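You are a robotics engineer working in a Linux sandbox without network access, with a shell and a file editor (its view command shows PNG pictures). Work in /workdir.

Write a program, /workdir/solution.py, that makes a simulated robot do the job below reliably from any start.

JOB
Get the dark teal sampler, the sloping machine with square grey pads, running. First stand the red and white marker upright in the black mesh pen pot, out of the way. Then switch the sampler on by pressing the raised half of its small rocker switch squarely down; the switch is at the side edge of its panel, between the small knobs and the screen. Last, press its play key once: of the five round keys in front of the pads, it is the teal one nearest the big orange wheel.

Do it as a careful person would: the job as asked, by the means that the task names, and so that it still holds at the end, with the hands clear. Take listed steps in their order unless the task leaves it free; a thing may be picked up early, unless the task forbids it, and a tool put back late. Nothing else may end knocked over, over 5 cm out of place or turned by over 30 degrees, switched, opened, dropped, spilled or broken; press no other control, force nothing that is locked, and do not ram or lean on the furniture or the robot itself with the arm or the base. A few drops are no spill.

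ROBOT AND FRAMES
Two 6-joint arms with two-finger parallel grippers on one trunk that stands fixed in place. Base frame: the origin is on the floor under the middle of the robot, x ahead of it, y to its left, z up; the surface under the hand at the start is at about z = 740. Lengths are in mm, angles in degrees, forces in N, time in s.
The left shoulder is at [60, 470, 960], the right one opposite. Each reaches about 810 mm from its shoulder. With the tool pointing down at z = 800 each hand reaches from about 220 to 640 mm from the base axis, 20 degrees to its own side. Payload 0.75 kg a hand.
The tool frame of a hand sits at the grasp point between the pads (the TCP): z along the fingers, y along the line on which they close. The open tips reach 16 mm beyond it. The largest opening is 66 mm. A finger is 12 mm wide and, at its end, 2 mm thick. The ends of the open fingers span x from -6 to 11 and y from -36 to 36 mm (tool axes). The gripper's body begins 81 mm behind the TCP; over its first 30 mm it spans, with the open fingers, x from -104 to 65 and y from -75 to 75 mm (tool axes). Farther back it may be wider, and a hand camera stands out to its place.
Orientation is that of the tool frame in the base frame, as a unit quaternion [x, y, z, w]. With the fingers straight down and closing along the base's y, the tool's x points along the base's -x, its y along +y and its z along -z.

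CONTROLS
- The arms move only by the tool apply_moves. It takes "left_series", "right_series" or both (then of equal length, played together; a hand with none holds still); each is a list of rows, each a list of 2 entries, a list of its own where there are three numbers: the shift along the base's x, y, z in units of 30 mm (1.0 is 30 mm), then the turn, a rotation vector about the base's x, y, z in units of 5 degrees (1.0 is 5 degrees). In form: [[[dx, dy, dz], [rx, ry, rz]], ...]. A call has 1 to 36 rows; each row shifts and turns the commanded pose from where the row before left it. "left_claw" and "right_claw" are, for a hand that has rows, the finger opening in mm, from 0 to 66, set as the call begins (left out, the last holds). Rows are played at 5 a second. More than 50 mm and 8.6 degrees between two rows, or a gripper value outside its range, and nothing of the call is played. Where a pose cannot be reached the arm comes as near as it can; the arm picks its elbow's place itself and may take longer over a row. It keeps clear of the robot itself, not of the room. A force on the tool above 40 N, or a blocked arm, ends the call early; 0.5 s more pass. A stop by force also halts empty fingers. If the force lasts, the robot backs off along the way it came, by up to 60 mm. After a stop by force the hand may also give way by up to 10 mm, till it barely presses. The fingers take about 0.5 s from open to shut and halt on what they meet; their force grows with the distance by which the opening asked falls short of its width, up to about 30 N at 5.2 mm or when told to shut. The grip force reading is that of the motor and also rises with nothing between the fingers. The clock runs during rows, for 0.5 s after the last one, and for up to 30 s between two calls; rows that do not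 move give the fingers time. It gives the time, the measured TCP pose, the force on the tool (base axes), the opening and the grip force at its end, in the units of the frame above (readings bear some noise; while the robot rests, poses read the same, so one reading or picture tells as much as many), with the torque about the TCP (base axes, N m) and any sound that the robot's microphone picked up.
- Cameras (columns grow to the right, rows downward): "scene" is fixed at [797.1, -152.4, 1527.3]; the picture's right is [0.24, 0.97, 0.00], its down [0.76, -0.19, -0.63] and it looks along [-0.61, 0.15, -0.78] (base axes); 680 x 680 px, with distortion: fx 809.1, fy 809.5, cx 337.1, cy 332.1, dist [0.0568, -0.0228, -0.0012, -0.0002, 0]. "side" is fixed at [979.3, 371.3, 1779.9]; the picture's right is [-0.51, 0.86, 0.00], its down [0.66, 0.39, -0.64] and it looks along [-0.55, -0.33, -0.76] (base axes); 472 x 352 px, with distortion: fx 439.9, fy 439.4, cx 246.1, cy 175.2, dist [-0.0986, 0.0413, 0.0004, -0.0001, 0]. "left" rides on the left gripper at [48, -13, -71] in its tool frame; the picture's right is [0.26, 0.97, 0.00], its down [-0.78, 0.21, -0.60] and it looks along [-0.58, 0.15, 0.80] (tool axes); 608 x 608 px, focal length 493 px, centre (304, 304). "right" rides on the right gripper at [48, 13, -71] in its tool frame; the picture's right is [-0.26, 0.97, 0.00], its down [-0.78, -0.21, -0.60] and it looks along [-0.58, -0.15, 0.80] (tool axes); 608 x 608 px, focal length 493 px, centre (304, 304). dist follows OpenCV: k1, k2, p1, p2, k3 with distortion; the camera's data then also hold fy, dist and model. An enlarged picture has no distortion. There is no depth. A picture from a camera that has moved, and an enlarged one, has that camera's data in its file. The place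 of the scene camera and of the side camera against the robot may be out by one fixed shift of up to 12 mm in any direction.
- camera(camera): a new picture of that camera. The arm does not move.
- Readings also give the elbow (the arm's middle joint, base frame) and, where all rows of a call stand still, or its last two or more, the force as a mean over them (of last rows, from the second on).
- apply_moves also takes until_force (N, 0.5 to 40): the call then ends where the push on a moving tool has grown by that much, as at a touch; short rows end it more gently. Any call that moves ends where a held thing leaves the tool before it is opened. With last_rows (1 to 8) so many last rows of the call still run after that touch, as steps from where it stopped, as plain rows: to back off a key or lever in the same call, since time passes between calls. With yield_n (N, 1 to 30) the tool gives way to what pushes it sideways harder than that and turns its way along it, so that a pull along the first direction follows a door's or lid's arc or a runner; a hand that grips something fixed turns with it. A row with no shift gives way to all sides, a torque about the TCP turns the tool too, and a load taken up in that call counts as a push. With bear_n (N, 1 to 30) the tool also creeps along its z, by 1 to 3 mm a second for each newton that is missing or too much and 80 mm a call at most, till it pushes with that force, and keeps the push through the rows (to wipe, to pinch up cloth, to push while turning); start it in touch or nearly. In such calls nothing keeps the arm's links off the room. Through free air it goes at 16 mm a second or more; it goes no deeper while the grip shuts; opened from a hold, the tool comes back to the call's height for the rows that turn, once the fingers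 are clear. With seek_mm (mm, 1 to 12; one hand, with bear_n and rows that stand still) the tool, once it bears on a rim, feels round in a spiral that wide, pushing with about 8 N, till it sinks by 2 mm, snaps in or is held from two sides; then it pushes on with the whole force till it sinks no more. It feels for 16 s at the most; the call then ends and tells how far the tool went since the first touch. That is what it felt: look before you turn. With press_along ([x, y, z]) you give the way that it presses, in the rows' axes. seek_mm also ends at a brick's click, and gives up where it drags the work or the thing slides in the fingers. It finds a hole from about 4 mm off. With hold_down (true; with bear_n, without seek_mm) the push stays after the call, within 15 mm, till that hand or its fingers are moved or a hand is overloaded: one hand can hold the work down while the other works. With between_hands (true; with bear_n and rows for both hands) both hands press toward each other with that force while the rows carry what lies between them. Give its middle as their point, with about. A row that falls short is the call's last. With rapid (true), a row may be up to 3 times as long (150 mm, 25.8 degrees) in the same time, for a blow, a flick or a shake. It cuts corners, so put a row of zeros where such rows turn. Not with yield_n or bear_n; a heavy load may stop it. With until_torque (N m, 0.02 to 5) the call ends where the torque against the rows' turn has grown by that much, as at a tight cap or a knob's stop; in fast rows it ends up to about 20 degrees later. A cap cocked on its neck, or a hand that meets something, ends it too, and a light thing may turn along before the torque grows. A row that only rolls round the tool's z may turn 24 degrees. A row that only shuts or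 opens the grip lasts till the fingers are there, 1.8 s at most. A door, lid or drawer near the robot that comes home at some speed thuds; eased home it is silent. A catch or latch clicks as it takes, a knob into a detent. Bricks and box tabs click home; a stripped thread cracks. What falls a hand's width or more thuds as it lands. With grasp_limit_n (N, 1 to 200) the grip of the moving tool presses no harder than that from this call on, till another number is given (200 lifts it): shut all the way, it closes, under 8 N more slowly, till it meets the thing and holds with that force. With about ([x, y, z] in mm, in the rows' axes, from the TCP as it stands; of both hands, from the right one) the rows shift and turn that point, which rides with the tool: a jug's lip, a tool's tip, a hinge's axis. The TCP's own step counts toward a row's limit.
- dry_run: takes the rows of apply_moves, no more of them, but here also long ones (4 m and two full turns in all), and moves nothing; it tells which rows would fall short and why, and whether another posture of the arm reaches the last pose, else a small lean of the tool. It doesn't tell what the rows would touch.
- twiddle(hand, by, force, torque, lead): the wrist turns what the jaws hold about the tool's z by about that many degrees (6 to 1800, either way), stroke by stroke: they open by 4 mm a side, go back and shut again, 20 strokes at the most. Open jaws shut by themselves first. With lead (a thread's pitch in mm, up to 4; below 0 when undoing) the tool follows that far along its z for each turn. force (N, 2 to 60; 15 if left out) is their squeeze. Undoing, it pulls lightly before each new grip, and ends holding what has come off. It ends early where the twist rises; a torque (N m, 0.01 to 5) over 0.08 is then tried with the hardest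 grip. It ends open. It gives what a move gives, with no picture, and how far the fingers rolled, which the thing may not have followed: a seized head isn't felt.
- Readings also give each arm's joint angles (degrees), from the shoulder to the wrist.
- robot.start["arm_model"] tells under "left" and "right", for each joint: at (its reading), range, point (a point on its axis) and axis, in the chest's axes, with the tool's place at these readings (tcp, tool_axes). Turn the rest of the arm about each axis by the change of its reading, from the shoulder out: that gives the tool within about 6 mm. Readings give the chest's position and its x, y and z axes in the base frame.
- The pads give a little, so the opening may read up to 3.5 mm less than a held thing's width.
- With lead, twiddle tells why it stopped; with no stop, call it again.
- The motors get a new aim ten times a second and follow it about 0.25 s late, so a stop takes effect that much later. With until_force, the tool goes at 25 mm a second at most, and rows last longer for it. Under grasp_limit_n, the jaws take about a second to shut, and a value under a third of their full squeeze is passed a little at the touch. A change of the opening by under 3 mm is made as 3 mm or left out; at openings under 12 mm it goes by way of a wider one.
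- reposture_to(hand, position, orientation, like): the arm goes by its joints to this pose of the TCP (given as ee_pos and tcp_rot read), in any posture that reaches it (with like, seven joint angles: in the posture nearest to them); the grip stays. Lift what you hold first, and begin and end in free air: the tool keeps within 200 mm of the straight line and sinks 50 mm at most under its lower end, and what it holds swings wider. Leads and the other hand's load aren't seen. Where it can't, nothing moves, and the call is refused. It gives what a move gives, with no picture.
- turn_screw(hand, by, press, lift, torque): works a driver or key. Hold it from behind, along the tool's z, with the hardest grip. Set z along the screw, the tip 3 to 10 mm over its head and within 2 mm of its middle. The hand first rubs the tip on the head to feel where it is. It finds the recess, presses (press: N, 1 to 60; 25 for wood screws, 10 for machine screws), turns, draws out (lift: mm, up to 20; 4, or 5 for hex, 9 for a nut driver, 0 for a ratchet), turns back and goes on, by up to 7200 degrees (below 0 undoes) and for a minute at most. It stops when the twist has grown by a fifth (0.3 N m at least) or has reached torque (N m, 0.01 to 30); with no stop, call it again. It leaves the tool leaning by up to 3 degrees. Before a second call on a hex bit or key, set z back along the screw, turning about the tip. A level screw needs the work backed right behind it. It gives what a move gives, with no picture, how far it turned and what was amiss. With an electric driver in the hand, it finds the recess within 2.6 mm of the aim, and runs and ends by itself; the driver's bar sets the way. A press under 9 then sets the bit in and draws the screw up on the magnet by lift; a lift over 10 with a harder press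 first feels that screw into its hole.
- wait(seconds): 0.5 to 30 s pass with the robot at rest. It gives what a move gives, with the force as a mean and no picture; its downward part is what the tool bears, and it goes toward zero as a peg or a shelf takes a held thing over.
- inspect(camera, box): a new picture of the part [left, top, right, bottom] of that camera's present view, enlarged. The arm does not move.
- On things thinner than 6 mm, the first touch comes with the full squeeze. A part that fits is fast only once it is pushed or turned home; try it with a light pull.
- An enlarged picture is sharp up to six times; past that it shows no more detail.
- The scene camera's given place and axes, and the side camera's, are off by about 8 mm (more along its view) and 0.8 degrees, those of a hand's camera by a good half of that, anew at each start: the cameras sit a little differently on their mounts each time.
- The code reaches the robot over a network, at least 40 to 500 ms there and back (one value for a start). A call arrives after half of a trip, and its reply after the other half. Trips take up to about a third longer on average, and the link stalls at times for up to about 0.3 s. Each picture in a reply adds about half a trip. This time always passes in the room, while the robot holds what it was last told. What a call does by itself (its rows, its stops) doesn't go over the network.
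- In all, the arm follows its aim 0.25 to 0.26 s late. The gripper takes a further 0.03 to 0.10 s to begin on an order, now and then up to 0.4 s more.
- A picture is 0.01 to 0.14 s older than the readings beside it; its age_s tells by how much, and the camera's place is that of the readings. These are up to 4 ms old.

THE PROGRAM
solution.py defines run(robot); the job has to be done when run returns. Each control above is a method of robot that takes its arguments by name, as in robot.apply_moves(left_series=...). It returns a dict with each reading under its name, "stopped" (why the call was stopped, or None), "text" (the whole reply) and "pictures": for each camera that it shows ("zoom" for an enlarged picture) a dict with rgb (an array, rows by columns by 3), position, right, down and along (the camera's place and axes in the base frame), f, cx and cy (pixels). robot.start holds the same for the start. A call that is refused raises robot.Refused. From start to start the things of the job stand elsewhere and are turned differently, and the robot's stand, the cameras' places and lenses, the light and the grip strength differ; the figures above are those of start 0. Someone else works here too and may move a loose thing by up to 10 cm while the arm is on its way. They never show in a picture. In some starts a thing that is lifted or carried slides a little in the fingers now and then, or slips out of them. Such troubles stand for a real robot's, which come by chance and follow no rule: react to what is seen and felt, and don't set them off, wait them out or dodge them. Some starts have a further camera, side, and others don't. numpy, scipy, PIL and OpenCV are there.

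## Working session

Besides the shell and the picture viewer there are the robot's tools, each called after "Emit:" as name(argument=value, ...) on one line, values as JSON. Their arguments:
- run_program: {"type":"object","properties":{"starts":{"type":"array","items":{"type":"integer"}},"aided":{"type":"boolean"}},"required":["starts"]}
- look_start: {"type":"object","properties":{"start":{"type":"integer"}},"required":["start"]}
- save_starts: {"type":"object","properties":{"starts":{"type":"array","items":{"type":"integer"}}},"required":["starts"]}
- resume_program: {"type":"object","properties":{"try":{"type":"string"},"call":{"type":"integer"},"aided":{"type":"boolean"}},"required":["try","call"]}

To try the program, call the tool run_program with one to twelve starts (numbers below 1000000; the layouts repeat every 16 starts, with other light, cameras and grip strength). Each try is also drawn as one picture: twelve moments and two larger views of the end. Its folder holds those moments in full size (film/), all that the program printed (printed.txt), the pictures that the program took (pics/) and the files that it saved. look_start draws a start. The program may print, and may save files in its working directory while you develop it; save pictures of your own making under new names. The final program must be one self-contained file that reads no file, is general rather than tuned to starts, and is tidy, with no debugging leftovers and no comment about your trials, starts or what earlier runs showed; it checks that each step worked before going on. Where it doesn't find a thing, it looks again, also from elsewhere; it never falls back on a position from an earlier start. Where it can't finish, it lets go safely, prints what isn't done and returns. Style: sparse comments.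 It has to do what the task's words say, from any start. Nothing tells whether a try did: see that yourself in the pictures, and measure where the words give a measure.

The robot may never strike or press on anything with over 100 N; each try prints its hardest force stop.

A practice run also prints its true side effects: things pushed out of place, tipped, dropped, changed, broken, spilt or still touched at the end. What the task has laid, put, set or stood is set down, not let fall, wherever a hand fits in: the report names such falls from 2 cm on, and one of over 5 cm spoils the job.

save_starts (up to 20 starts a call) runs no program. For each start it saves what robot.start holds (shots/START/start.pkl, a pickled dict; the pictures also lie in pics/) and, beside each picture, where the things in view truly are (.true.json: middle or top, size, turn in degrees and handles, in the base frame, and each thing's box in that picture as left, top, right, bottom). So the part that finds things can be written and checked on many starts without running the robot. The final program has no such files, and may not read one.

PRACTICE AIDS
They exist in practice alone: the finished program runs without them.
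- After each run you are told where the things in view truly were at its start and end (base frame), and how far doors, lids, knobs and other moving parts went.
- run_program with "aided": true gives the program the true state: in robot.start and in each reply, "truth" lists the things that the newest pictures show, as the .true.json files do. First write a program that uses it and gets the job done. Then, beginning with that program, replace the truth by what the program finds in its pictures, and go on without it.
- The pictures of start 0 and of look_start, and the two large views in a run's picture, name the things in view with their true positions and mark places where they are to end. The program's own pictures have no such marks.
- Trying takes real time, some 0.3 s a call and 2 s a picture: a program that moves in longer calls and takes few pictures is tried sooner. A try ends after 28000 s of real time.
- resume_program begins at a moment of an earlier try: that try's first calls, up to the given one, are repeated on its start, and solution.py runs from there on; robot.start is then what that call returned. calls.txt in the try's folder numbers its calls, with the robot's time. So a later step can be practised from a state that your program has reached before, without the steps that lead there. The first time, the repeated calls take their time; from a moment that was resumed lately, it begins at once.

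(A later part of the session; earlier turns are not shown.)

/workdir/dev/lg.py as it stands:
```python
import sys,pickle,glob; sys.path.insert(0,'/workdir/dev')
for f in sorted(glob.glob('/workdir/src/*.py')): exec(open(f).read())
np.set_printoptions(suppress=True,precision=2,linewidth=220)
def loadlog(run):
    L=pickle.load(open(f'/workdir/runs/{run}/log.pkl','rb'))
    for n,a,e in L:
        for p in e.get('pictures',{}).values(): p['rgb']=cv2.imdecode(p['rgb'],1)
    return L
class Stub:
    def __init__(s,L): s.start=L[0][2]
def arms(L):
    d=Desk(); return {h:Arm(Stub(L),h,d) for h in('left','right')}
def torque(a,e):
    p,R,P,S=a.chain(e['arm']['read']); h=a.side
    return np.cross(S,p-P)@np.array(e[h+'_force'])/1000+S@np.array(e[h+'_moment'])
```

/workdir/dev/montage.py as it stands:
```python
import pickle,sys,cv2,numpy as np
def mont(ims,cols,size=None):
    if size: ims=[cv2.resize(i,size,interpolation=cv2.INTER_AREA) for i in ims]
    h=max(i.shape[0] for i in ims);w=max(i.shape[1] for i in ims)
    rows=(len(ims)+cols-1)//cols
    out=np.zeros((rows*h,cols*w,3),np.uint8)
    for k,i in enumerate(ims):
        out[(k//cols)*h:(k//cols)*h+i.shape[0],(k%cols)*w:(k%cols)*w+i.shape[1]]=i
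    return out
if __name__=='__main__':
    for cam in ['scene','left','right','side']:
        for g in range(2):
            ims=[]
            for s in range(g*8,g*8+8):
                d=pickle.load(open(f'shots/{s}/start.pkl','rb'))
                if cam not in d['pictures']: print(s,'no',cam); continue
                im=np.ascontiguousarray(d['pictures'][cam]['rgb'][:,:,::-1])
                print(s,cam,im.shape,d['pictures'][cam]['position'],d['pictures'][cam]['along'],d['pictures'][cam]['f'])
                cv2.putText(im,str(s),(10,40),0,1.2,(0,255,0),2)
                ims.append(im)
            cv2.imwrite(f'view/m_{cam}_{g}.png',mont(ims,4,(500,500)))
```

Emit:
run_program(starts=[21,24,25,36], aided=true)

```text
start 21: the program ran to its end; ended at 283 s after 117 calls; force stops 0; side effects: none; picture: runs/032_start21/film.png
truly, at the start (base frame, mm): marker pen middle [281.0, 127.0, 749.0], turned -51.0 degrees; pen pot top [401.0, 235.0, 744.0], turned 38.0 degrees; sampler power switch middle [618.0, 17.0, 822.0], turned to -12.0 degrees (shut -12.0, open 12.0); sampler play key middle [564.0, -196.0, 807.0], slid to -0.0 (shut 0.0, open 2.0); sampler bar key middle [516.0, -96.0, 806.0], slid to -0.0 (shut 0.0, open 2.0); sampler tempo wheel middle [514.0, -50.0, 814.0], turned to 90.0 degrees (shut 0.0, open 270.0); sampler step key middle [525.0, -116.0, 806.0], slid to -0.0 (shut 0.0, open 2.0); sampler tap key middle [535.0, -135.0, 806.0], slid to -0.0 (shut 0.0, open 2.0); sampler loop key middle [540.0, -85.0, 808.0], slid to -0.0 (shut 0.0, open 2.0); sampler undo key middle [544.0, -155.0, 806.0], slid to -0.0 (shut 0.0, open 2.0); sampler song key middle [549.0, -105.0, 808.0], slid to -0.0 (shut 0.0,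 open 2.0); sampler trim key middle [558.0, -125.0, 808.0], slid to -0.0 (shut 0.0, open 2.0); sampler load key middle [567.0, -144.0, 808.0], slid to -0.0 (shut 0.0, open 2.0); sampler record gain knob middle [563.0, -8.0, 823.0], turned to 135.0 degrees (shut 0.0, open 270.0); sampler volume knob middle [579.0, -42.0, 823.0], turned to 135.0 degrees (shut 0.0, open 270.0); sampler attack slider middle [588.0, -77.0, 820.0], slid to 8.0 (shut 0.0, open 50.0)
truly, at the end (base frame, mm): marker pen middle [402.0, 238.0, 811.0], turned -92.0 degrees; pen pot top [401.0, 235.0, 744.0], turned 38.0 degrees; sampler power switch middle [618.0, 17.0, 823.0], turned to 12.0 degrees (shut -12.0, open 12.0); sampler play key middle [564.0, -196.0, 807.0], slid to -0.0 (shut 0.0, open 2.0); computer mouse scroll wheel middle [392.0, 371.0, 767.0], turned to -0.0 degrees (shut 0.0, open 360.0); computer mouse middle [365.0, 369.0, 761.0], turned -92.0 degrees; computer keyboard up key middle [337.0, 589.0, 748.0], slid to -0.0 (shut 0.0, open 2.0); computer keyboard right key middle [316.0, 585.0, 747.0], slid to -0.0 (shut 0.0, open 2.0); computer keyboard close bracket key middle [378.0, 597.0, 751.0], slid to -0.0 (shut 0.0, open 2.0); charging pad middle [462.0, 450.0, 745.0], turned -90.0 degrees; computer keyboard enter key middle [356.0, 604.0, 750.0], slid to -0.0 (shut 0.0, open 2.0); computer keyboard delete key middle [399.0, 601.0, 753.0], slid to -0.0 (shut 0.0, open 2.0); computer keyboard slash key middle [333.0, 610.0, 748.0], slid to -0.0 (shut 0.0, open 2.0); computer keyboard down key middle [312.0, 606.0, 747.0], slid to -0.0 (shut 0.0, open 2.0); computer keyboard open bracket key middle [374.0, 618.0, 751.0], slid to -0.0 (shut 0.0, open 2.0); computer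 keyboard minus key middle [395.0, 622.0, 753.0], slid to -0.0 (shut 0.0, open 2.0)
truly, parts that move: sampler power switch turns from -12 (shut) to 12 (open) degrees: -12 at the start, -12 to 12 on the way, 12 at the end; sampler play key slides from 0 (shut) to 2 (open) mm: -0 at the start, -0 to 2 on the way, -0 at the end; sampler bar key slides from 0 (shut) to 2 (open) mm: -0 at the start, -0 to -0 on the way, -0 at the end; sampler tempo wheel turns from 0 (shut) to 270 (open) degrees: 90 at the start, 90 to 90 on the way, 90 at the end; sampler step key slides from 0 (shut) to 2 (open) mm: -0 at the start, -0 to -0 on the way, -0 at the end; sampler tap key slides from 0 (shut) to 2 (open) mm: -0 at the start, -0 to -0 on the way, -0 at the end; sampler loop key slides from 0 (shut) to 2 (open) mm: -0 at the start, -0 to -0 on the way, -0 at the end; sampler undo key slides from 0 (shut) to 2 (open) mm: -0 at the start, -0 to -0 on the way, -0 at the end
lost in check_hold
TEST lay down
laid down
TEST pot shifted [-58.9  11.5   0. ]
press l 7 clicks 1
press r 5 clicks 1
Done: the marker stands in the pot, the sampler is on and its play key was pressed.
calls 118 pics 36 cpu 20

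start 24: the program ran to its end; ended at 293 s after 118 calls; force stops 0; side effects: none; picture: runs/032_start24/film.png
truly, at the start (base frame, mm): marker pen middle [231.0, 61.0, 749.0], turned 93.0 degrees; sampler power switch middle [568.0, 17.0, 822.0], turned to -12.0 degrees (shut -12.0, open 12.0); sampler play key middle [514.0, -196.0, 807.0], slid to -0.0 (shut 0.0, open 2.0); pen pot middle [278.0, 234.0, 789.0], turned 121.0 degrees; drinking glass middle [466.0, 236.0, 799.0], turned -90.0 degrees; sampler tempo wheel middle [464.0, -50.0, 814.0], turned to 90.0 degrees (shut 0.0, open 270.0); sampler bar key middle [466.0, -96.0, 806.0], slid to -0.0 (shut 0.0, open 2.0); sampler record gain knob middle [513.0, -9.0, 823.0], turned to 135.0 degrees (shut 0.0, open 270.0); sampler step key middle [475.0, -116.0, 806.0], slid to -0.0 (shut 0.0, open 2.0); computer mouse scroll wheel middle [342.0, 370.0, 767.0], turned to -0.0 degrees (shut 0.0, open 360.0); sampler loop key middle [489.0, -85.0, 808.0], slid to -0.0 (shut 0.0, open 2.0); sampler tap key middle [485.0, -136.0, 806.0], slid to -0.0 (shut 0.0, open 2.0); sampler song key middle [499.0, -105.0, 808.0], slid to -0.0 (shut 0.0, open 2.0); computer mouse middle [315.0, 369.0, 761.0], turned -92.0 degrees; sampler undo key middle [494.0, -155.0, 806.0], slid to -0.0 (shut 0.0, open 2.0); sampler trim key middle [508.0, -125.0, 808.0], slid to -0.0 (shut 0.0, open 2.0)
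truly, at the end (base frame, mm): marker pen middle [270.0, 213.0, 812.0], turned 64.0 degrees; pen pot top [278.0, 234.0, 744.0], turned 121.0 degrees; sampler power switch middle [569.0, 17.0, 823.0], turned to 12.0 degrees (shut -12.0, open 12.0); sampler play key middle [514.0, -196.0, 807.0], slid to -0.0 (shut 0.0, open 2.0); computer mouse scroll wheel middle [342.0, 370.0, 767.0], turned to -0.0 degrees (shut 0.0, open 360.0); computer mouse middle [315.0, 369.0, 761.0], turned -92.0 degrees; charging pad middle [412.0, 450.0, 745.0], turned -90.0 degrees; pen pot middle [278.0, 234.0, 789.0], turned 121.0 degrees; computer keyboard enter key middle [306.0, 604.0, 750.0], slid to -0.0 (shut 0.0, open 2.0); drinking glass middle [466.0, 236.0, 799.0], turned -90.0 degrees; midi keyboard middle d key middle [576.0, 428.0, 794.0], turned to -0.0 degrees (shut 0.0, open 3.0); pad controller pad eleven middle [468.0, -604.0, 762.0], slid to -0.0 (shut 0.0, open 2.0); midi keyboard tenor a key middle [581.0, 498.0, 794.0], turned to -0.0 degrees (shut 0.0, open 3.0); midi keyboard middle c key middle [588.0, 453.0, 794.0], turned to -0.0 degrees (shut 0.0, open 3.0); midi keyboard tenor b key middle [587.0, 473.0, 794.0], turned to -0.0 degrees (shut 0.0, open 3.0); midi keyboard middle e key middle [588.0, 403.0, 794.0], turned to -0.0 degrees (shut 0.0, open 3.0)
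truly, parts that move: sampler power switch turns from -12 (shut) to 12 (open) degrees: -12 at the start, -12 to 12 on the way, 12 at the end; sampler play key slides from 0 (shut) to 2 (open) mm: -0 at the start, -0 to 2 on the way, -0 at the end; sampler tempo wheel turns from 0 (shut) to 270 (open) degrees: 90 at the start, 90 to 90 on the way, 90 at the end; sampler bar key slides from 0 (shut) to 2 (open) mm: -0 at the start, -0 to -0 on the way, -0 at the end; sampler record gain knob turns from 0 (shut) to 270 (open) degrees: 135 at the start, 135 to 135 on the way, 135 at the end; sampler step key slides from 0 (shut) to 2 (open) mm: -0 at the start, -0 to -0 on the way, -0 at the end; computer mouse scroll wheel turns from 0 (shut) to 360 (open) degrees: -0 at the start, -0 to -0 on the way, -0 at the end; sampler loop key slides from 0 (shut) to 2 (open) mm: -0 at the start, -0 to -0 on the way, -0 at the end
lost in check_hold
TEST lay down
laid down
lost in check_hold
TEST pot shifted [-59.  -10.8   0. ]
press l 7 clicks 1
press r 5 clicks 1
Done: the marker stands in the pot, the sampler is on and its play key was pressed.
calls 119 pics 38 cpu 22

start 25: the program ran to its end; ended at 160 s after 69 calls; force stops 0; side effects: marker on the floor; marker was dropped, not set down; picture: runs/032_start25/film.png
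truly, at the start (base frame, mm): marker pen middle [253.0, 185.0, 749.0], turned -111.0 degrees; pen pot top [368.0, 230.0, 744.0], turned -116.0 degrees; sampler power switch middle [618.0, 67.0, 822.0], turned to -12.0 degrees (shut -12.0, open 12.0); sampler play key middle [564.0, -146.0, 807.0], slid to -0.0 (shut 0.0, open 2.0); pen pot middle [368.0, 230.0, 789.0], turned -116.0 degrees; drinking glass middle [516.0, 286.0, 799.0], turned -90.0 degrees; computer mouse scroll wheel middle [392.0, 420.0, 767.0], turned to -0.0 degrees (shut 0.0, open 360.0); sampler tempo wheel middle [514.0, 0.0, 814.0], turned to 90.0 degrees (shut 0.0, open 270.0); sampler bar key middle [516.0, -46.0, 806.0], slid to -0.0 (shut 0.0, open 2.0); computer mouse middle [365.0, 419.0, 761.0], turned -92.0 degrees; sampler step key middle [525.0, -66.0, 806.0], slid to -0.0 (shut 0.0, open 2.0); sampler tap key middle [535.0, -86.0, 806.0], slid to -0.0 (shut 0.0, open 2.0); sampler loop key middle [539.0, -35.0, 808.0], slid to -0.0 (shut 0.0, open 2.0); sampler undo key middle [544.0, -106.0, 806.0], slid to -0.0 (shut 0.0, open 2.0); sampler song key middle [549.0, -55.0, 808.0], slid to -0.0 (shut 0.0, open 2.0); sampler trim key middle [558.0, -75.0, 808.0], slid to -0.0 (shut 0.0, open 2.0)
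truly, at the end (base frame, mm): marker pen middle [183.0, 229.0, 33.0], turned 54.0 degrees; pen pot top [368.0, 230.0, 744.0], turned -116.0 degrees; sampler power switch middle [618.0, 67.0, 822.0], turned to -12.0 degrees (shut -12.0, open 12.0); sampler play key middle [564.0, -146.0, 807.0], slid to -0.0 (shut 0.0, open 2.0); computer mouse scroll wheel middle [392.0, 420.0, 767.0], turned to -0.0 degrees (shut 0.0, open 360.0); computer mouse middle [365.0, 419.0, 761.0], turned -92.0 degrees; pad controller pad eleven middle [518.0, -554.0, 762.0], slid to -0.0 (shut 0.0, open 2.0); charging pad middle [462.0, 500.0, 745.0], turned -90.0 degrees; pen pot middle [368.0, 230.0, 789.0], turned -116.0 degrees; drinking glass middle [516.0, 286.0, 799.0], turned -90.0 degrees; computer keyboard right key middle [316.0, 635.0, 747.0], slid to -0.0 (shut 0.0, open 2.0); computer keyboard up key middle [337.0, 639.0, 748.0], slid to -0.0 (shut 0.0, open 2.0); computer keyboard close bracket key middle [378.0, 647.0, 751.0], slid to -0.0 (shut 0.0, open 2.0); computer keyboard enter key middle [356.0, 654.0, 750.0], slid to -0.0 (shut 0.0, open 2.0); computer keyboard delete key middle [399.0, 651.0, 753.0], slid to -0.0 (shut 0.0, open 2.0); computer keyboard down key middle [312.0, 656.0, 747.0], slid to -0.0 (shut 0.0, open 2.0)
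truly, parts that move: sampler power switch turns from -12 (shut) to 12 (open) degrees: -12 at the start, -12 to -12 on the way, -12 at the end; sampler play key slides from 0 (shut) to 2 (open) mm: -0 at the start, -0 to -0 on the way, -0 at the end; computer mouse scroll wheel turns from 0 (shut) to 360 (open) degrees: -0 at the start, -0 to -0 on the way, -0 at the end; sampler tempo wheel turns from 0 (shut) to 270 (open) degrees: 90 at the start, 90 to 90 on the way, 90 at the end; sampler bar key slides from 0 (shut) to 2 (open) mm: -0 at the start, -0 to -0 on the way, -0 at the end; sampler step key slides from 0 (shut) to 2 (open) mm: -0 at the start, -0 to -0 on the way, -0 at the end; sampler tap key slides from 0 (shut) to 2 (open) mm: -0 at the start, -0 to -0 on the way, -0 at the end; sampler loop key slides from 0 (shut) to 2 (open) mm: -0 at the start, -0 to -0 on the way, -0 at the end
lost in check_hold
Stopped, as the marker was not found: the marker is not in the pot, the sampler is not switched on, the play key is not pressed
calls 70 pics 31 cpu 9

start 36: the program ran to its end; ended at 200 s after 92 calls; force stops 0; side effects: none; picture: runs/032_start36/film.png
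truly, at the start (base frame, mm): marker pen middle [288.0, -66.0, 749.0], turned 31.0 degrees; pen pot top [512.0, -55.0, 744.0], turned 41.0 degrees; sampler power switch middle [484.0, -389.0, 822.0], turned to -12.0 degrees (shut -12.0, open 12.0); sampler play key middle [296.0, -502.0, 807.0], slid to -0.0 (shut 0.0, open 2.0); looper track four key middle [577.0, -573.0, 993.0], slid to -0.0 (shut 0.0, open 2.0); looper track three key middle [640.0, -503.0, 993.0], slid to -0.0 (shut 0.0, open 2.0); sampler decay slider middle [384.0, -457.0, 819.0], slid to 4.0 (shut 0.0, open 50.0); sampler filter slider middle [400.0, -491.0, 822.0], slid to 30.0 (shut 0.0, open 50.0); looper track four level knob middle [631.0, -568.0, 1002.0], turned to 210.0 degrees (shut 0.0, open 270.0); sampler attack slider middle [397.0, -434.0, 820.0], slid to 8.0 (shut 0.0, open 50.0); sampler volume knob middle [415.0, -404.0, 823.0], turned to 135.0 degrees (shut 0.0, open 270.0); looper track four stop key middle [617.0, -609.0, 997.0], slid to -0.0 (shut 0.0, open 2.0); sampler pad six middle [384.0, -534.0, 817.0], slid to -0.0 (shut 0.0, open 2.0); sampler pad one middle [342.0, -519.0, 812.0], slid to -0.0 (shut 0.0, open 2.0); sampler load key middle [334.0, -468.0, 808.0], slid to -0.0 (shut 0.0, open 2.0); sampler trim key middle [342.0, -447.0, 808.0], slid to -0.0 (shut 0.0, open 2.0)
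truly, at the end (base frame, mm): marker pen middle [507.0, -52.0, 805.0], turned 167.0 degrees; pen pot top [512.0, -55.0, 744.0], turned 41.0 degrees; sampler power switch middle [485.0, -390.0, 823.0], turned to 11.9 degrees (shut -12.0, open 12.0); sampler play key middle [296.0, -502.0, 807.0], slid to -0.0 (shut 0.0, open 2.0); sampler decay slider middle [384.0, -457.0, 819.0], slid to 4.0 (shut 0.0, open 50.0); sampler filter slider middle [400.0, -491.0, 822.0], slid to 30.0 (shut 0.0, open 50.0); sampler attack slider middle [397.0, -434.0, 820.0], slid to 8.0 (shut 0.0, open 50.0); sampler load key middle [334.0, -468.0, 808.0], slid to -0.0 (shut 0.0, open 2.0); sampler trim key middle [342.0, -447.0, 808.0], slid to -0.0 (shut 0.0, open 2.0); sampler song key middle [350.0, -427.0, 808.0], slid to -0.0 (shut 0.0, open 2.0); sampler pad one middle [342.0, -519.0, 812.0], slid to -0.0 (shut 0.0, open 2.0); sampler undo key middle [310.0, -459.0, 806.0], slid to -0.0 (shut 0.0, open 2.0); sampler volume knob middle [415.0, -404.0, 823.0], turned to 135.0 degrees (shut 0.0, open 270.0); sampler tap key middle [318.0, -438.0, 806.0], slid to -0.0 (shut 0.0, open 2.0); sampler step key middle [325.0, -418.0, 806.0], slid to -0.0 (shut 0.0, open 2.0); sampler loop key middle [357.0, -406.0, 808.0], slid to -0.0 (shut 0.0, open 2.0)
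truly, parts that move: sampler power switch turns from -12 (shut) to 12 (open) degrees: -12 at the start, -12 to 12 on the way, 11.9 at the end; sampler play key slides from 0 (shut) to 2 (open) mm: -0 at the start, -0 to -0 on the way, -0 at the end; looper track four key slides from 0 (shut) to 2 (open) mm: -0 at the start, -0 to -0 on the way, -0 at the end; looper track three key slides from 0 (shut) to 2 (open) mm: -0 at the start, -0 to -0 on the way, -0 at the end; sampler decay slider slides from 0 (shut) to 50 (open) mm: 4 at the start, 4 to 4 on the way, 4 at the end; sampler filter slider slides from 0 (shut) to 50 (open) mm: 30 at the start, 30 to 30 on the way, 30 at the end; looper track four level knob turns from 0 (shut) to 270 (open) degrees: 210 at the start, 210 to 210 on the way, 210 at the end; sampler attack slider slides from 0 (shut) to 50 (open) mm: 8 at the start, 8 to 8 on the way, 8 at the end
lost in check_hold
TEST lay down
laid down
TEST pot shifted [  3.9 -59.9   0. ]
press r 7 clicks 1
Stopped, as the right arm has no free way: the sampler is not switched on, the play key is not pressed
calls 93 pics 33 cpu 12
```

```bash
cd /workdir && for s in 21 24 25 36; do echo == $s; grep -v "reply \[\]" runs/032_start$s/notes.txt | sed 's/ band .*//' | grep -v "^#[0-9]* t=[0-9]* \(fit\|sightings\|fingers\)" | cut -c1-220 | awk '/pick plan/{f=1} f' | head -42; done
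```

```text
== 21
#22 t=59 pick plan left 16 [285.6  72.4 761.8] held [-95.   0.  64.  24.  -0.   1.] lean -14
#22 t=59 pick plan right 33 [286.4  76.2 759.5] held [-101.   -0.   49.   25.   -0.    0.] lean -0
#22 t=59 pick plan left 16 [285.6  72.4 761.8] held [-95.   0.  64.  24.  -0.   1.] lean -14
#23 t=66 travel l [  64.5   62.    40.3   -7.5  107.8 -166.4] at [291.9  42.5 812.1] miss [ 0.1  0.4 -1.1]
#24 t=66 MARK 0.76 [262.3 113.7 750.3] ax [ 59. -81.   0.] moved [2.8 2.4] m [281. 127. 749.]/-51 p [401. 235. 789.]/38
#25 t=69 line l [289.4  63.2 780.6] miss [-0.2  0.1 -0.6] [-0.3  0.   0.5] F [12.5, -27.6, -7.4] op 42.0 el 53
#26 t=69 MARK 0.81 [262.5 113.7 750.5] ax [ 59. -81.   0.] moved [0.5 0.5] m [281. 127. 749.]/-51 p [401. 235. 789.]/38
#27 t=70 line l [287.6  74.5 761.8] miss [ 0.5 -2.8  3.8] [-0.6 -0.2  0. ] F [12.2, -26.7, -5.9] op 42.1 el 58
#28 t=70 MARK 0.80 [262.4 113.5 750.7] ax [ 59. -81.   0.] moved [0.3 0.3] m [281. 127. 749.]/-51 p [401. 235. 789.]/38
#30 t=75 reply ['stopped in row 5 (left hand): the held thing left the tool; the commanded pose is now the measured one']
#30 t=75 LOST check_hold
#31 t=76 anchor left True aim-read [  1.1 -11.9  -4.8  -0.5  -1.8  -1. ]
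#32 t=81 travel l [  77.     6.9  111.7  -33.9   53.6 -121.3] at [236.4  99.3 933.5] miss [-0.5 -2.6  0.4]
#33 t=81 find_marker [286.4 134.4 750.2] m [308. 151. 748.]/-51 p [401. 235. 789.]/38
#33 t=81 pick plan left 16 [311.9  95.5 761.8] held [-95.   0.  64.  24.  -0.   1.] lean -14
#33 t=81 pick plan right 34 [311.9  98.1 760.7] held [-101.    0.   50.   25.    0.    2.] lean -7
#33 t=81 pick plan left 16 [311.9  95.5 761.8] held [-95.   0.  64.  24.  -0.   1.] lean -14
#34 t=88 travel l [  61.    59.3   45.8   -8.8  104.7 -168.7] at [317.8  63.  815.5] miss [-0.7 -2.2  2.4]
#35 t=88 MARK 0.74 [288.2 135.7 750. ] ax [ 60. -80.  -0.] moved [2.4 2.1] m [308. 151. 748.]/-51 p [401. 235. 789.]/38
#36 t=90 line l [316.   85.5 780.6] miss [-1.3 -0.4  2.2] [-0.2 -0.4  0. ] F [12.9, -25.0, -7.5] op 42.0 el 57
#37 t=90 MARK 0.72 [288.4 135.7 750.2] ax [ 60. -80.   0.] moved [0.2 0.4] m [308. 151. 748.]/-51 p [401. 235. 789.]/38
#38 t=92 line l [313.8  96.7 761.8] miss [ 1.3 -1.8  3.7] [-0.6 -0.3  0.1] F [10.8, -20.5, -2.9] op 42.1 el 61
#39 t=92 MARK 0.66 [288.4 135.6 750.2] ax [ 60. -80.   0.] moved [0.2 0.2] m [308. 151. 748.]/-51 p [401. 235. 789.]/38
#41 t=97 line l [315.2  95.9 865.5] miss [ 1.5 -0.2 -1.8] [ 0.2  0.2 -0.1] F [1.4, -5.8, -7.5] op 16.5 el 58
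#42 t=97 MARK 0.82 [290.  134.9 851.1] ax [ 59. -81.  -1.] moved [1.8 0.8] m [309. 151. 848.]/-51 p [401. 235. 789.]/38
#42 t=97 HOLD [-96.  -0.  67.  24.   2.   5.] 16.5
#43 t=99 travel l [  57.    42.3   72.9    5.5   91.7 -168.3] at [277.7  99.6 837.1] miss [ 1.1 -1.3 -0.1]
#44 t=101 line l [276.6 100.9 787.2] miss [-0.3 -0.8  1.2] [ 0.  -0.1  0.2] F [2.6, -3.4, 5.2] op 16.5 el 74
#45 t=103 line l [276.6 100.9 767.2] miss [ 0.1  1.1 -0. ] [-0.   0.2 -0.1] F [-0.3, -1.4, 6.0] op 16.5 el 74
#47 t=106 line l [276.6 100.9 837.2] miss [ 0.7  1.  -0.1] [-0.1  0.1 -0.2] F [-2.1, 4.4, -8.1] op 41.5 el 73
#47 t=106 LAID
#48 t=111 travel l [  79.3    2.   117.7  -34.4   53.4 -119.2] at [217.3 125.4 934. ] miss [-0.3  0.4 -1.1]
#49 t=111 find_marker [234.7 130.4 750.2] m [256. 145. 748.]/-42 p [401. 235. 789.]/38
#49 t=111 pick plan left 4 [266.9  98.9 759.6] held [-95.   0.  61.  24.   0.  -2.] lean -0
#49 t=111 pick plan right 35 [266.9  98.9 759.6] held [-95.   0.  61.  24.   0.  -2.] lean -0
#49 t=111 pick plan left 4 [266.9  98.9 759.6] held [-95.   0.  61.  24.   0.  -2.] lean -0
#50 t=118 travel l [  57.2   49.8   63.6    6.    93.9 -168.3] at [286.7  80.4 814.5] miss [-0.3  1.2  2. ]
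#51 t=118 MARK 0.86 [236.  131.8 750. ] ax [ 71. -70.  -1.] moved [2.2 1.6] m [256. 145. 748.]/-42 p [401. 235. 789.]/38
#52 t=120 line l [275.3  92.8 779. ] miss [ 1.   1.2 -0.4] [ 0.2 -0.3  0.2] F [3.8, -5.2, 5.0] op 41.5 el 71
#53 t=120 MARK 0.79 [236.5 131.6 750.2] ax [ 71. -70.  -0.] moved [0.5 0.6] m [256. 145. 748.]/-42 p [401. 235. 789.]/38
#54 t=122 line l [268.4  99.7 759.6] miss [ 0.5 -0.2  0.9] [ 0.1  0.2 -0.3] F [6.9, -10.2, 8.7] op 41.2 el 74
#55 t=122 MARK 0.66 [236.3 131.5 750.5] ax [ 71. -70.  -0.] moved [0.3 0.3] m [256. 145. 748.]/-42 p [401. 235. 789.]/38
== 24
#22 t=55 pick plan left 63 [248.1  26.  760.9] held [  26.    0.    6. -105.    0.   39.] lean 21
#22 t=55 pick plan right 60 [248.5  22.5 761.3] held [ 24.  -0.   2. -95.   0.  65.] lean 21
#22 t=55 pick plan left 63 [248.1  26.  760.9] held [  26.    0.    6. -105.    0.   39.] lean 21
#24 t=70 travel l [ 60.5  57.   47.9  12.4  96.9 151.5] at [270.6  13.4 813.8] miss [ 0.6  0.3 -1.4]
#25 t=70 MARK 0.99 [240.7  69.5 749.4] ax [ -8. 100.   1.] moved [1. 1.] m [231.  61. 749.]/93 p [278. 234. 789.]/121
#26 t=72 line l [257.   21.8 780.8] miss [ 0.5 -0.6  3. ] [-0.1 -0.1 -0.1] F [14.4, -23.9, -7.4] op 42.0 el 56
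#27 t=72 MARK 0.98 [240.5  69.5 749.7] ax [ -8. 100.   1.] moved [0.4 0.5] m [231.  61. 749.]/93 p [278. 234. 789.]/121
#28 t=74 line l [248.6  26.4 760.9] miss [ 0.9 -0.5  4.5] [-0.1  0.   0.1] F [7.1, -8.0, 11.5] op 41.4 el 59
#29 t=74 MARK 0.91 [241.3  69.2 750. ] ax [ -8. 100.   1.] moved [0.9 0.9] m [231.  61. 749.]/93 p [278. 234. 789.]/121
#31 t=79 reply ['stopped in row 7 (left hand): the held thing left the tool; the commanded pose is now the measured one']
#31 t=79 LOST check_hold
#32 t=80 anchor left True aim-read [  1.1 -17.8  -2.6   0.4   1.8   0.4]
#33 t=84 travel l [ 51.8   9.7 108.   33.3  53.4  83.9] at [248.3  87.8 930.5] miss [-1.  1. -2.]
#34 t=84 find_marker [223.5  59.2 749.1] m [216.  53. 750.]/102 p [278. 234. 789.]/121
#34 t=84 pick plan left 64 [238.1  18.  760.9] held [  26.    0.    6. -105.    0.   39.] lean 21
#34 t=84 pick plan right 61 [239.1  14.6 761.3] held [ 24.  -0.   2. -95.   0.  65.] lean 21
#34 t=84 pick plan left 64 [238.1  18.  760.9] held [  26.    0.    6. -105.    0.   39.] lean 21
#35 t=92 travel l [ 60.3  54.8  52.3  15.5  92.7 159.3] at [260.3   9.  816.2] miss [-1.5  0.3  1. ]
#36 t=92 MARK 0.98 [225.7  60.8 749.4] ax [-24.  97.   0.] moved [2.9 2.6] m [216.  53. 750.]/102 p [278. 234. 789.]/121
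#37 t=94 line l [249.2  16.2 780.8] miss [-0.5 -0.  -1.4] [0.2 0.  0.1] F [3.2, -2.1, 5.5] op 42.0 el 59
#38 t=94 MARK 0.96 [226.1  60.5 749.8] ax [-24.  97.   0.] moved [0.5 0.8] m [216.  53. 750.]/102 p [278. 234. 789.]/121
#39 t=96 line l [240.9  19.3 760.9] miss [ 3.1 -1.   4.6] [-0.  -0.   0.1] F [11.8, -15.6, 11.8] op 41.4 el 61
#40 t=96 MARK 0.93 [226.3  60.4 750.1] ax [-24.  97.   1.] moved [0.3 0.4] m [216.  53. 750.]/102 p [278. 234. 789.]/121
#42 t=101 line l [242.2  19.  862.1] miss [ 0.3 -2.   2.4] [-0.3 -0.4  0.1] F [-0.9, 0.2, -9.2] op 15.6 el 59
#43 t=101 MARK 0.90 [226.1  58.6 852.5] ax [-24.  97.   1.] moved [0.8 0.9] m [216.  51. 852.]/102 p [278. 234. 789.]/121
#43 t=101 HOLD [  26.    1.    8. -106.    1.   38.] 15.6
#44 t=103 travel l [ 67.3  46.   62.7  -5.   83.2 158.2] at [268.7  16.5 836.1] miss [-0.5  1.4  1.2]
#45 t=105 line l [269.1  15.1 784.9] miss [-1.1  1.2 -2.1] [ 0.3  0.3 -0.2] F [-3.0, 10.1, 5.1] op 15.6 el 65
#46 t=107 line l [269.1  15.1 764.9] miss [-0.2  1.1  1. ] [0.4 0.  0.1] F [-5.7, 15.7, 6.0] op 15.6 el 64
#48 t=110 line l [269.1  15.1 834.9] miss [ 0.3 -2.6  2.3] [-0.4 -0.3  0.1] F [0.8, 0.2, -9.2] op 41.7 el 62
#48 t=110 LAID
#49 t=115 travel l [ 64.   13.   99.7  -0.4  47.2 161.2] at [267.4  47.5 935.7] miss [0.4 0.1 0.4]
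#50 t=115 find_marker [266.5  60.2 749.1] m [258.  51. 750.]/88 p [278. 234. 789.]/121
#50 t=115 pick plan left 41 [267.7 101.9 758.6] held [-107.    0.   23.   27.    0.    6.] lean -7
#50 t=115 pick plan right 42 [267.8  15.9 759.6] held [  25.   -0.    2. -101.    0.   50.] lean 7
#50 t=115 pick plan left 41 [267.7 101.9 758.6] held [-107.    0.   23.   27.    0.    6.] lean -7
#52 t=126 travel l [ 54.6  25.3 104.4  12.8  49.4 -43.3] at [275.3 109.  818.6] miss [ 0.4 -0.2  0.9]
#53 t=126 MARK 0.85 [268.9  60.6 749.5] ax [ -0. 100.   1.] moved [2.4 2.4] m [258.  51. 750.]/88 p [278. 234. 789.]/121
#54 t=128 line l [272.6 105.  780.3] miss [-0.  -1.4  0.6] [-0.2 -0.   0.1] F [2.9, -2.2, 5.5] op 41.7 el 105
#55 t=128 MARK 0.84 [269.   60.2 749.5] ax [ -0. 100.   1.] moved [0.5 0.6] m [258.  51. 750.]/88 p [278. 234. 789.]/121
#56 t=130 line l [270.1 101.9 758.6] miss [-0.3 -0.   1.5] [-0.3  0.1 -0.1] F [2.2, 0.4, 11.0] op 41.4 el 105
#57 t=130 MARK 0.82 [269.7  60.3 749.8] ax [ -0. 100.   1.] moved [0.7 0.8] m [258.  51. 750.]/88 p [278. 234. 789.]/121
== 25
#22 t=50 pick plan left 91 [229.5 137.2 760.6] held [-105.   -0.   39.   26.   -0.    6.] lean 21
#22 t=50 pick plan right 329 [229.5 137.2 760.6] held [-105.   -0.   39.   26.   -0.    6.] lean 21
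#22 t=50 pick plan left 91 [229.5 137.2 760.6] held [-105.   -0.   39.   26.   -0.    6.] lean 21
#24 t=62 travel l [ 61.4  38.   85.2   2.3  81.8 126.6] at [244.5 115.6 816. ] miss [ 0.9 -0.5  1. ]
#25 t=62 MARK 0.76 [242.9 180.3 749. ] ax [-36. -93.  -0.] moved [1.9 2.1] m [253. 185. 749.]/-111 p [368. 230. 789.]/-116
#26 t=64 line l [236.7 130.3 780.6] miss [ 0.3  0.5 -0.3] [ 0.1 -0.1  0.1] F [1.1, -5.0, 5.8] op 42.2 el 90
#27 t=64 MARK 0.71 [243.1 180.6 749.4] ax [-36. -93.  -0.] moved [0.4 0.5] m [253. 185. 749.]/-111 p [368. 230. 789.]/-116
#28 t=65 line l [231.8 138.2 760.6] miss [ 1.8 -0.7  4.2] [ 0.1 -0.4  0.3] F [7.2, -10.0, 15.4] op 41.1 el 93
#29 t=65 MARK 0.58 [243.5 180.3 749.4] ax [-36. -93.   0.] moved [0.6 0.5] m [253. 185. 749.]/-111 p [368. 230. 789.]/-116
#31 t=70 reply ['heard: thud', 'stopped in row 8 (left hand): the held thing left the tool; the commanded pose is now the measured one']
#31 t=70 LOST check_hold
#32 t=71 anchor left True aim-read [ -0.4 -14.9  -2.7  -0.2   0.1  -0.3]
#33 t=75 travel l [ 39.2  -6.1 128.   35.3  52.3  76.5] at [248.3 199.3 930.9] miss [-0.3  1.1 -1.5]
#34 t=75 find_marker False m [183. 229.  33.]/54 p [368. 230. 789.]/-116
#35 t=81 travel l [ 62.1  15.   79.2   1.8 110.8   4.3] at [ 218.3  158.4 1032.2] miss [-0.1  0.4  0.6]
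#36 t=81 find_marker False m [183. 229.  33.]/54 p [368. 230. 789.]/-116
#37 t=87 travel l [  5.  -16.5 102.7  -0.   93.9  -0. ] at [ 328.7  448.3 1085.1] miss [-1.4  1.8 -0. ]
#39 t=87 find_marker False m [183. 229.  33.]/54 p [368. 230. 789.]/-116
#39 t=87 find_marker False m [183. 229.  33.]/54 p [368. 230. 789.]/-116
#40 t=91 travel l [ 44.9  20.4  67.1   2.  117.4   4.7] at [ 321.3  199.1 1052.4] miss [-0.7 -1.4 -0.1]
#41 t=91 find_marker False m [183. 229.  33.]/54 p [368. 230. 789.]/-116
#42 t=96 travel l [ 47.7  24.6  61.8  26.   79.6 102.9] at [ 350.5   23.  1052.1] miss [ 0.3 -0.6 -1.2]
#43 t=96 find_marker False m [183. 229.  33.]/54 p [368. 230. 789.]/-116
#44 t=99 travel l [ 53.   21.5  72.6  -1.2  45.8 161.9] at [ 418.9   -1.4 1042.4] miss [-0.4  0.4 -0.5]
#45 t=99 find_marker False m [183. 229.  33.]/54
#46 t=102 travel l [ 34.2  19.6  66.9  -0.5  73.4 161.4] at [ 493.9  175.3 1055.7] miss [-1.3 -1.4  2.6]
#47 t=102 find_marker False m [183. 229.  33.]/54
#48 t=106 travel l [ 68.6  33.4  53.1  -1.   53.4 161.5] at [ 297.  -126.4 1038.7] miss [-0.4  1.1 -4.2]
#49 t=106 find_marker False m [183. 229.  33.]/54
#50 t=114 travel l [-16.2 -18.1 115.1  28.8  74.8  88.8] at [ 367.8  462.9 1053.8] miss [0.9 0.7 0.5]
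#51 t=114 find_marker False m [183. 229.  33.]/54
#52 t=119 travel r [ 44.9  20.3  67.4   2.  117.3   4.8] at [ 321.7 -200.8 1052.5] miss [ 0.3 -0.1  0.6]
#53 t=119 find_marker False m [183. 229.  33.]/54
#54 t=123 travel r [ 47.8  24.7  61.6  26.   79.6 103. ] at [ 350.3  -23.3 1054.1] miss [ 0.2 -0.5  1.2]
#55 t=123 find_marker False m [183. 229.  33.]/54
#56 t=127 travel r [ 53.   21.7  72.3  -1.2  45.9 161.9] at [ 419.5    3.1 1039.3] miss [-0.4  0.7 -3.3]
#57 t=127 find_marker False m [183. 229.  33.]/54
#58 t=129 travel r [ 34.2  19.8  66.7  -0.5  73.4 161.4] at [ 496.  -176.4 1051.8] miss [ 0.1 -0.  -0.8]
#59 t=129 find_marker False m [183. 229.  33.]/54
#60 t=133 travel r [ 68.6  33.7  52.6  -1.   53.6 161.5] at [ 298.1  129.  1044.9] miss [0.3 0.7 2.3]
#61 t=133 find_marker False m [183. 229.  33.]/54 p [368. 230. 789.]/-116
#62 t=141 travel r [-16.  -18.  115.1  28.8  74.6  88.9] at [ 369.7 -462.2 1053.5] miss [ 2.2 -0.6  0.6]
== 36
#24 t=56 pick plan right 11 [309.2 -33.5 759.1] held [-101.    0.   49.   25.    0.    0.] lean -0
#24 t=56 pick plan right 11 [309.2 -33.5 759.1] held [-101.    0.   49.   25.    0.    0.] lean -0
#25 t=60 travel r [  56.    60.9   39.1    8.3   99.2 -156.5] at [327.7 -23.6 812.3] miss [ 0.4 -1.6 -2.8]
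#26 t=60 MARK 0.93 [273.3 -56.4 749.9] ax [84. 54. -0.] moved [1.4 1.4] m [288. -66. 749.]/31 p [512. -55. 789.]/41
#27 t=62 line r [317.  -28.6 779.6] miss [ 0.4 -0.  -0.3] [ 0.1  0.2 -0.2] F [18.9, 30.2, -6.9] op 41.9 el 48
#28 t=62 MARK 0.92 [273.5 -56.2 750.5] ax [84. 54. -1.] moved [1.  0.3] m [288. -66. 749.]/31 p [512. -55. 789.]/41
#29 t=64 line r [310.5 -32.6 759.1] miss [1.1 0.6 1.9] [ 0.3 -0.3 -0. ] F [8.3, 11.9, 5.7] op 41.9 el 52
#30 t=64 MARK 0.87 [273.8 -56.1 750.7] ax [84. 54. -1.] moved [0.4 0.3] m [288. -66. 749.]/31 p [512. -55. 789.]/41
#32 t=68 reply ['stopped in row 6 (right hand): the held thing left the tool; the commanded pose is now the measured one']
#32 t=68 LOST check_hold
#33 t=69 anchor right True aim-read [  0.4 -15.6  -5.8   0.1  -0.2   1.3]
#34 t=75 travel r [  76.9   15.6   99.3  -32.3   55.7 -125.7] at [247.8 -46.8 932.1] miss [-0.5  1.5 -0.3]
#35 t=75 find_marker [276.2 -54.3 749.8] m [290. -63. 749.]/30 p [512. -55. 789.]/41
#35 t=75 pick plan right 11 [313.8 -31.8 759.1] held [-101.   -0.   49.   25.   -0.    0.] lean -0
#35 t=75 pick plan right 11 [313.8 -31.8 759.1] held [-101.   -0.   49.   25.   -0.    0.] lean -0
#36 t=81 travel r [  55.5   62.1   36.7    8.7  100.3 -155.3] at [332.6 -20.8 816.3] miss [ 0.4 -0.1  1.2]
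#37 t=81 MARK 0.92 [276.3 -53.8 749.9] ax [86. 52. -0.] moved [0.5 0.8] m [290. -63. 749.]/30 p [512. -55. 789.]/41
#38 t=83 line r [320.5 -27.  779.6] miss [-0.3 -0.1 -0.2] [ 0.2 -0.2 -0.4] F [20.1, 29.4, -6.7] op 41.9 el 47
#39 t=83 MARK 0.93 [276.1 -53.8 750.4] ax [86. 51. -1.] moved [1.  0.3] m [290. -63. 749.]/30 p [512. -55. 789.]/41
#40 t=84 line r [313.7 -31.3 759.1] miss [1.6 2.1 2.1] [ 0.1 -0.1 -0.1] F [3.5, 4.0, 8.9] op 41.9 el 49
#41 t=84 MARK 0.86 [275.8 -53.4 750.6] ax [85. 52. -1.] moved [0.3 1.3] m [290. -63. 749.]/30 p [512. -55. 789.]/41
#43 t=89 line r [313.  -27.7 861. ] miss [1.9 1.6 5.5] [ 0.4 -0.5 -0.1] F [-1.2, -5.0, -8.8] op 16.7 el 44
#44 t=89 MARK 0.56 [284.2 -46.5 840.4] ax [80. 49. 36.] moved [42.1  9.5] m [287. -58. 855.]/28 p [512. -55. 789.]/41
#44 t=89 HOLD [-75.   3.  82.  26.   1.  -7.] 16.7
#46 t=99 travel r [  40.6   34.3   95.2   47.2   64.  -120.4] at [310.6 -82.9 834.2] miss [2.7 1.  0.7]
#47 t=100 line r [307.9 -83.9 783.5] miss [1.6 0.  0.5] [ 0.2 -0.2  0. ] F [4.9, 2.8, 5.8] op 16.6 el 95
#48 t=102 line r [307.9 -83.9 763.5] miss [3.7 3.  3.5] [ 0.7 -0.4  0.4] F [-8.0, -10.2, 8.8] op 16.6 el 94
#50 t=106 line r [307.9 -83.9 833.5] miss [-0.4 -0.8  0.2] [-0.2  0.1  0.5] F [12.1, 10.2, -9.1] op 41.6 el 95
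#50 t=106 LAID
#51 t=110 travel r [  76.5   16.2   98.1  -32.    56.2 -126.3] at [252.4 -46.5 935.7] miss [ 0.  -1.1  1.2]
#52 t=110 find_marker [276.5 -50.7 749.8] m [290. -60. 750.]/-47 p [512. -55. 789.]/41
#52 t=110 pick plan right 7 [308.2 -82.8 759.2] held [-95.   0.  61.  24.  -0.  -2.] lean 0
#52 t=110 pick plan right 7 [308.2 -82.8 759.2] held [-95.   0.  61.  24.  -0.  -2.] lean 0
#53 t=115 travel r [  42.    33.6   95.3   33.8   57.4 -112.8] at [ 330.  -100.3  814.5] miss [2.  2.6 2.3]
#54 t=115 MARK 0.87 [277.8 -47.3 750.1] ax [ 70. -71.  -1.] moved [3.5 3.8] m [290. -60. 750.]/-47 p [512. -55. 789.]/41
#55 t=116 line r [316.8 -86.7 778.6] miss [-0.6 -0.4  0.5] [-0.  -0.   0.6] F [0.0, -0.6, 6.3] op 41.6 el 95
#56 t=116 MARK 0.79 [278.6 -47.3 750.4] ax [ 71. -71.  -1.] moved [1.1 1. ] m [290. -60. 750.]/-47 p [512. -55. 789.]/41
#57 t=118 line r [310.5 -79.2 759.2] miss [1.  0.9 1.5] [ 0.2  0.  -0.2] F [-8.3, -11.4, 9.0] op 41.2 el 94
#58 t=118 MARK 0.70 [279.  -47.5 750.6] ax [ 71. -71.  -1.] moved [0.6 0.5] m [290. -60. 750.]/-47 p [512. -55. 789.]/41
#60 t=122 line r [311.5 -77.9 860.6] miss [-0.1 -0.8 -2.4] [-0.2 -0.   0.3] F [-2.2, -1.8, -9.6] op 16.6 el 93
#61 t=122 MARK 0.71 [280.3 -48.6 849.7] ax [ 72. -70.  -1.] moved [1.9 2.8] m [290. -59. 848.]/-45 p [512. -55. 789.]/41
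#61 t=122 HOLD [-94.   3.  59.  26.  -0.  -3.] 16.6
```

```bash
cd /workdir && cat dev/x1.py; cat dev/x2.py; ls runs | tail -40
```

```text
from lg import *
from montage import mont
L=loadlog(sys.argv[1]); a,b=int(sys.argv[2]),int(sys.argv[3]); h=sys.argv[4]
ims=[]
for i,(n,ar,e) in enumerate(L):
    if not a<=i+1<=b: continue
    T={t['name']:t for t in e.get('truth',[]) if 'centre' in t}
    print('#%d'%(i+1),n,len(ar.get(h+'_series',[])),'claw',ar.get(h+'_claw'),'t',e.get('clock'),e.get(h+'_ee_pos'),'op',e.get(h+'_opening'),'gf',e.get(h+'_grip_force'),'F',e.get(h+'_force'),T.get('marker pen',{}).get('centre'),(e.get('stopped') or '')[:50])
    if n=='camera' and str(i+1) in sys.argv[5:]: ims.append(cv2.convertScaleAbs(e['pictures'][h]['rgb'][...,::-1],alpha=1.6))
if ims: cv2.imwrite('/workdir/view/a.png',mont(ims,2))
print([ (t) for t in L[29][2].get('truth',[]) if t['name']=='marker pen'])
import pickle,glob,re,numpy as np,os
for d in sorted(glob.glob('/workdir/runs/0[2-9]*')):
    if not os.path.exists(d+'/log.pkl'): continue
    L=pickle.load(open(d+'/log.pkl','rb')); N=open(d+'/notes.txt').read().split('\n') if os.path.exists(d+'/notes.txt') else []
    for i,(n,a,e) in enumerate(L):
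        for h in('left','right'):
            if n=='apply_moves' and a.get(h+'_claw')==0 and L[i-1][0]=='camera' and len(a[h+'_series'])==4 and not np.any(a[h+'_series']):
                plan=[l for l in N if 'pick plan '+h in l and int(l.split()[0][1:])<=i]
                o=[]
                for j in range(i+1,len(L)):
                    if L[j][1].get(h+'_claw',0)!=0: break
                    if L[j][0]=='apply_moves' and h+'_series' in L[j][1]:
                        o.append('%.1f'%L[j][2][h+'_opening'])
                        if L[j][2]['stopped']: o.append(L[j][2]['stopped'][11:18]+'z%.0f'%(L[j][2][h+'_ee_pos'][2]-e[h+'_ee_pos'][2])+('thud' if 'thud' in L[j][2]['text'] else ''))
                H=[re.sub(r'\s+',' ',l.split('HOLD')[1].split(']')[0]).replace('.','') for l in N if 'HOLD' in l and i<int(l.split()[0][1:])<=j]
                print(d[-11:],h[0],'op',e[h+'_opening'],'gf',e[h+'_grip_force'],re.sub(r'\s+',' ',plan[-1].split('held')[1]).replace('.','') if plan and 'held' in plan[-1] else '','|',' '.join(o[:3]+o[3:][-2:]),'|',H[:1],H[1:][-1:])
022_start4
022_start8
023_start11
023_start12
023_start13
023_start3
023_start5
023_start6
024_start11
025_start0
025_start11
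025_start12
025_start3
026_start11
026_start12
026_start4
026_start6
027_start11
027_start12
027_start14
027_start4
027_start6
027_start7
028_start9
029_start15
029_start17
029_start18
029_start19
029_start20
029_start24
030_start15
030_start31
031_start21
031_start24
031_start25
031_start36
032_start21
032_start24
032_start25
032_start36
```

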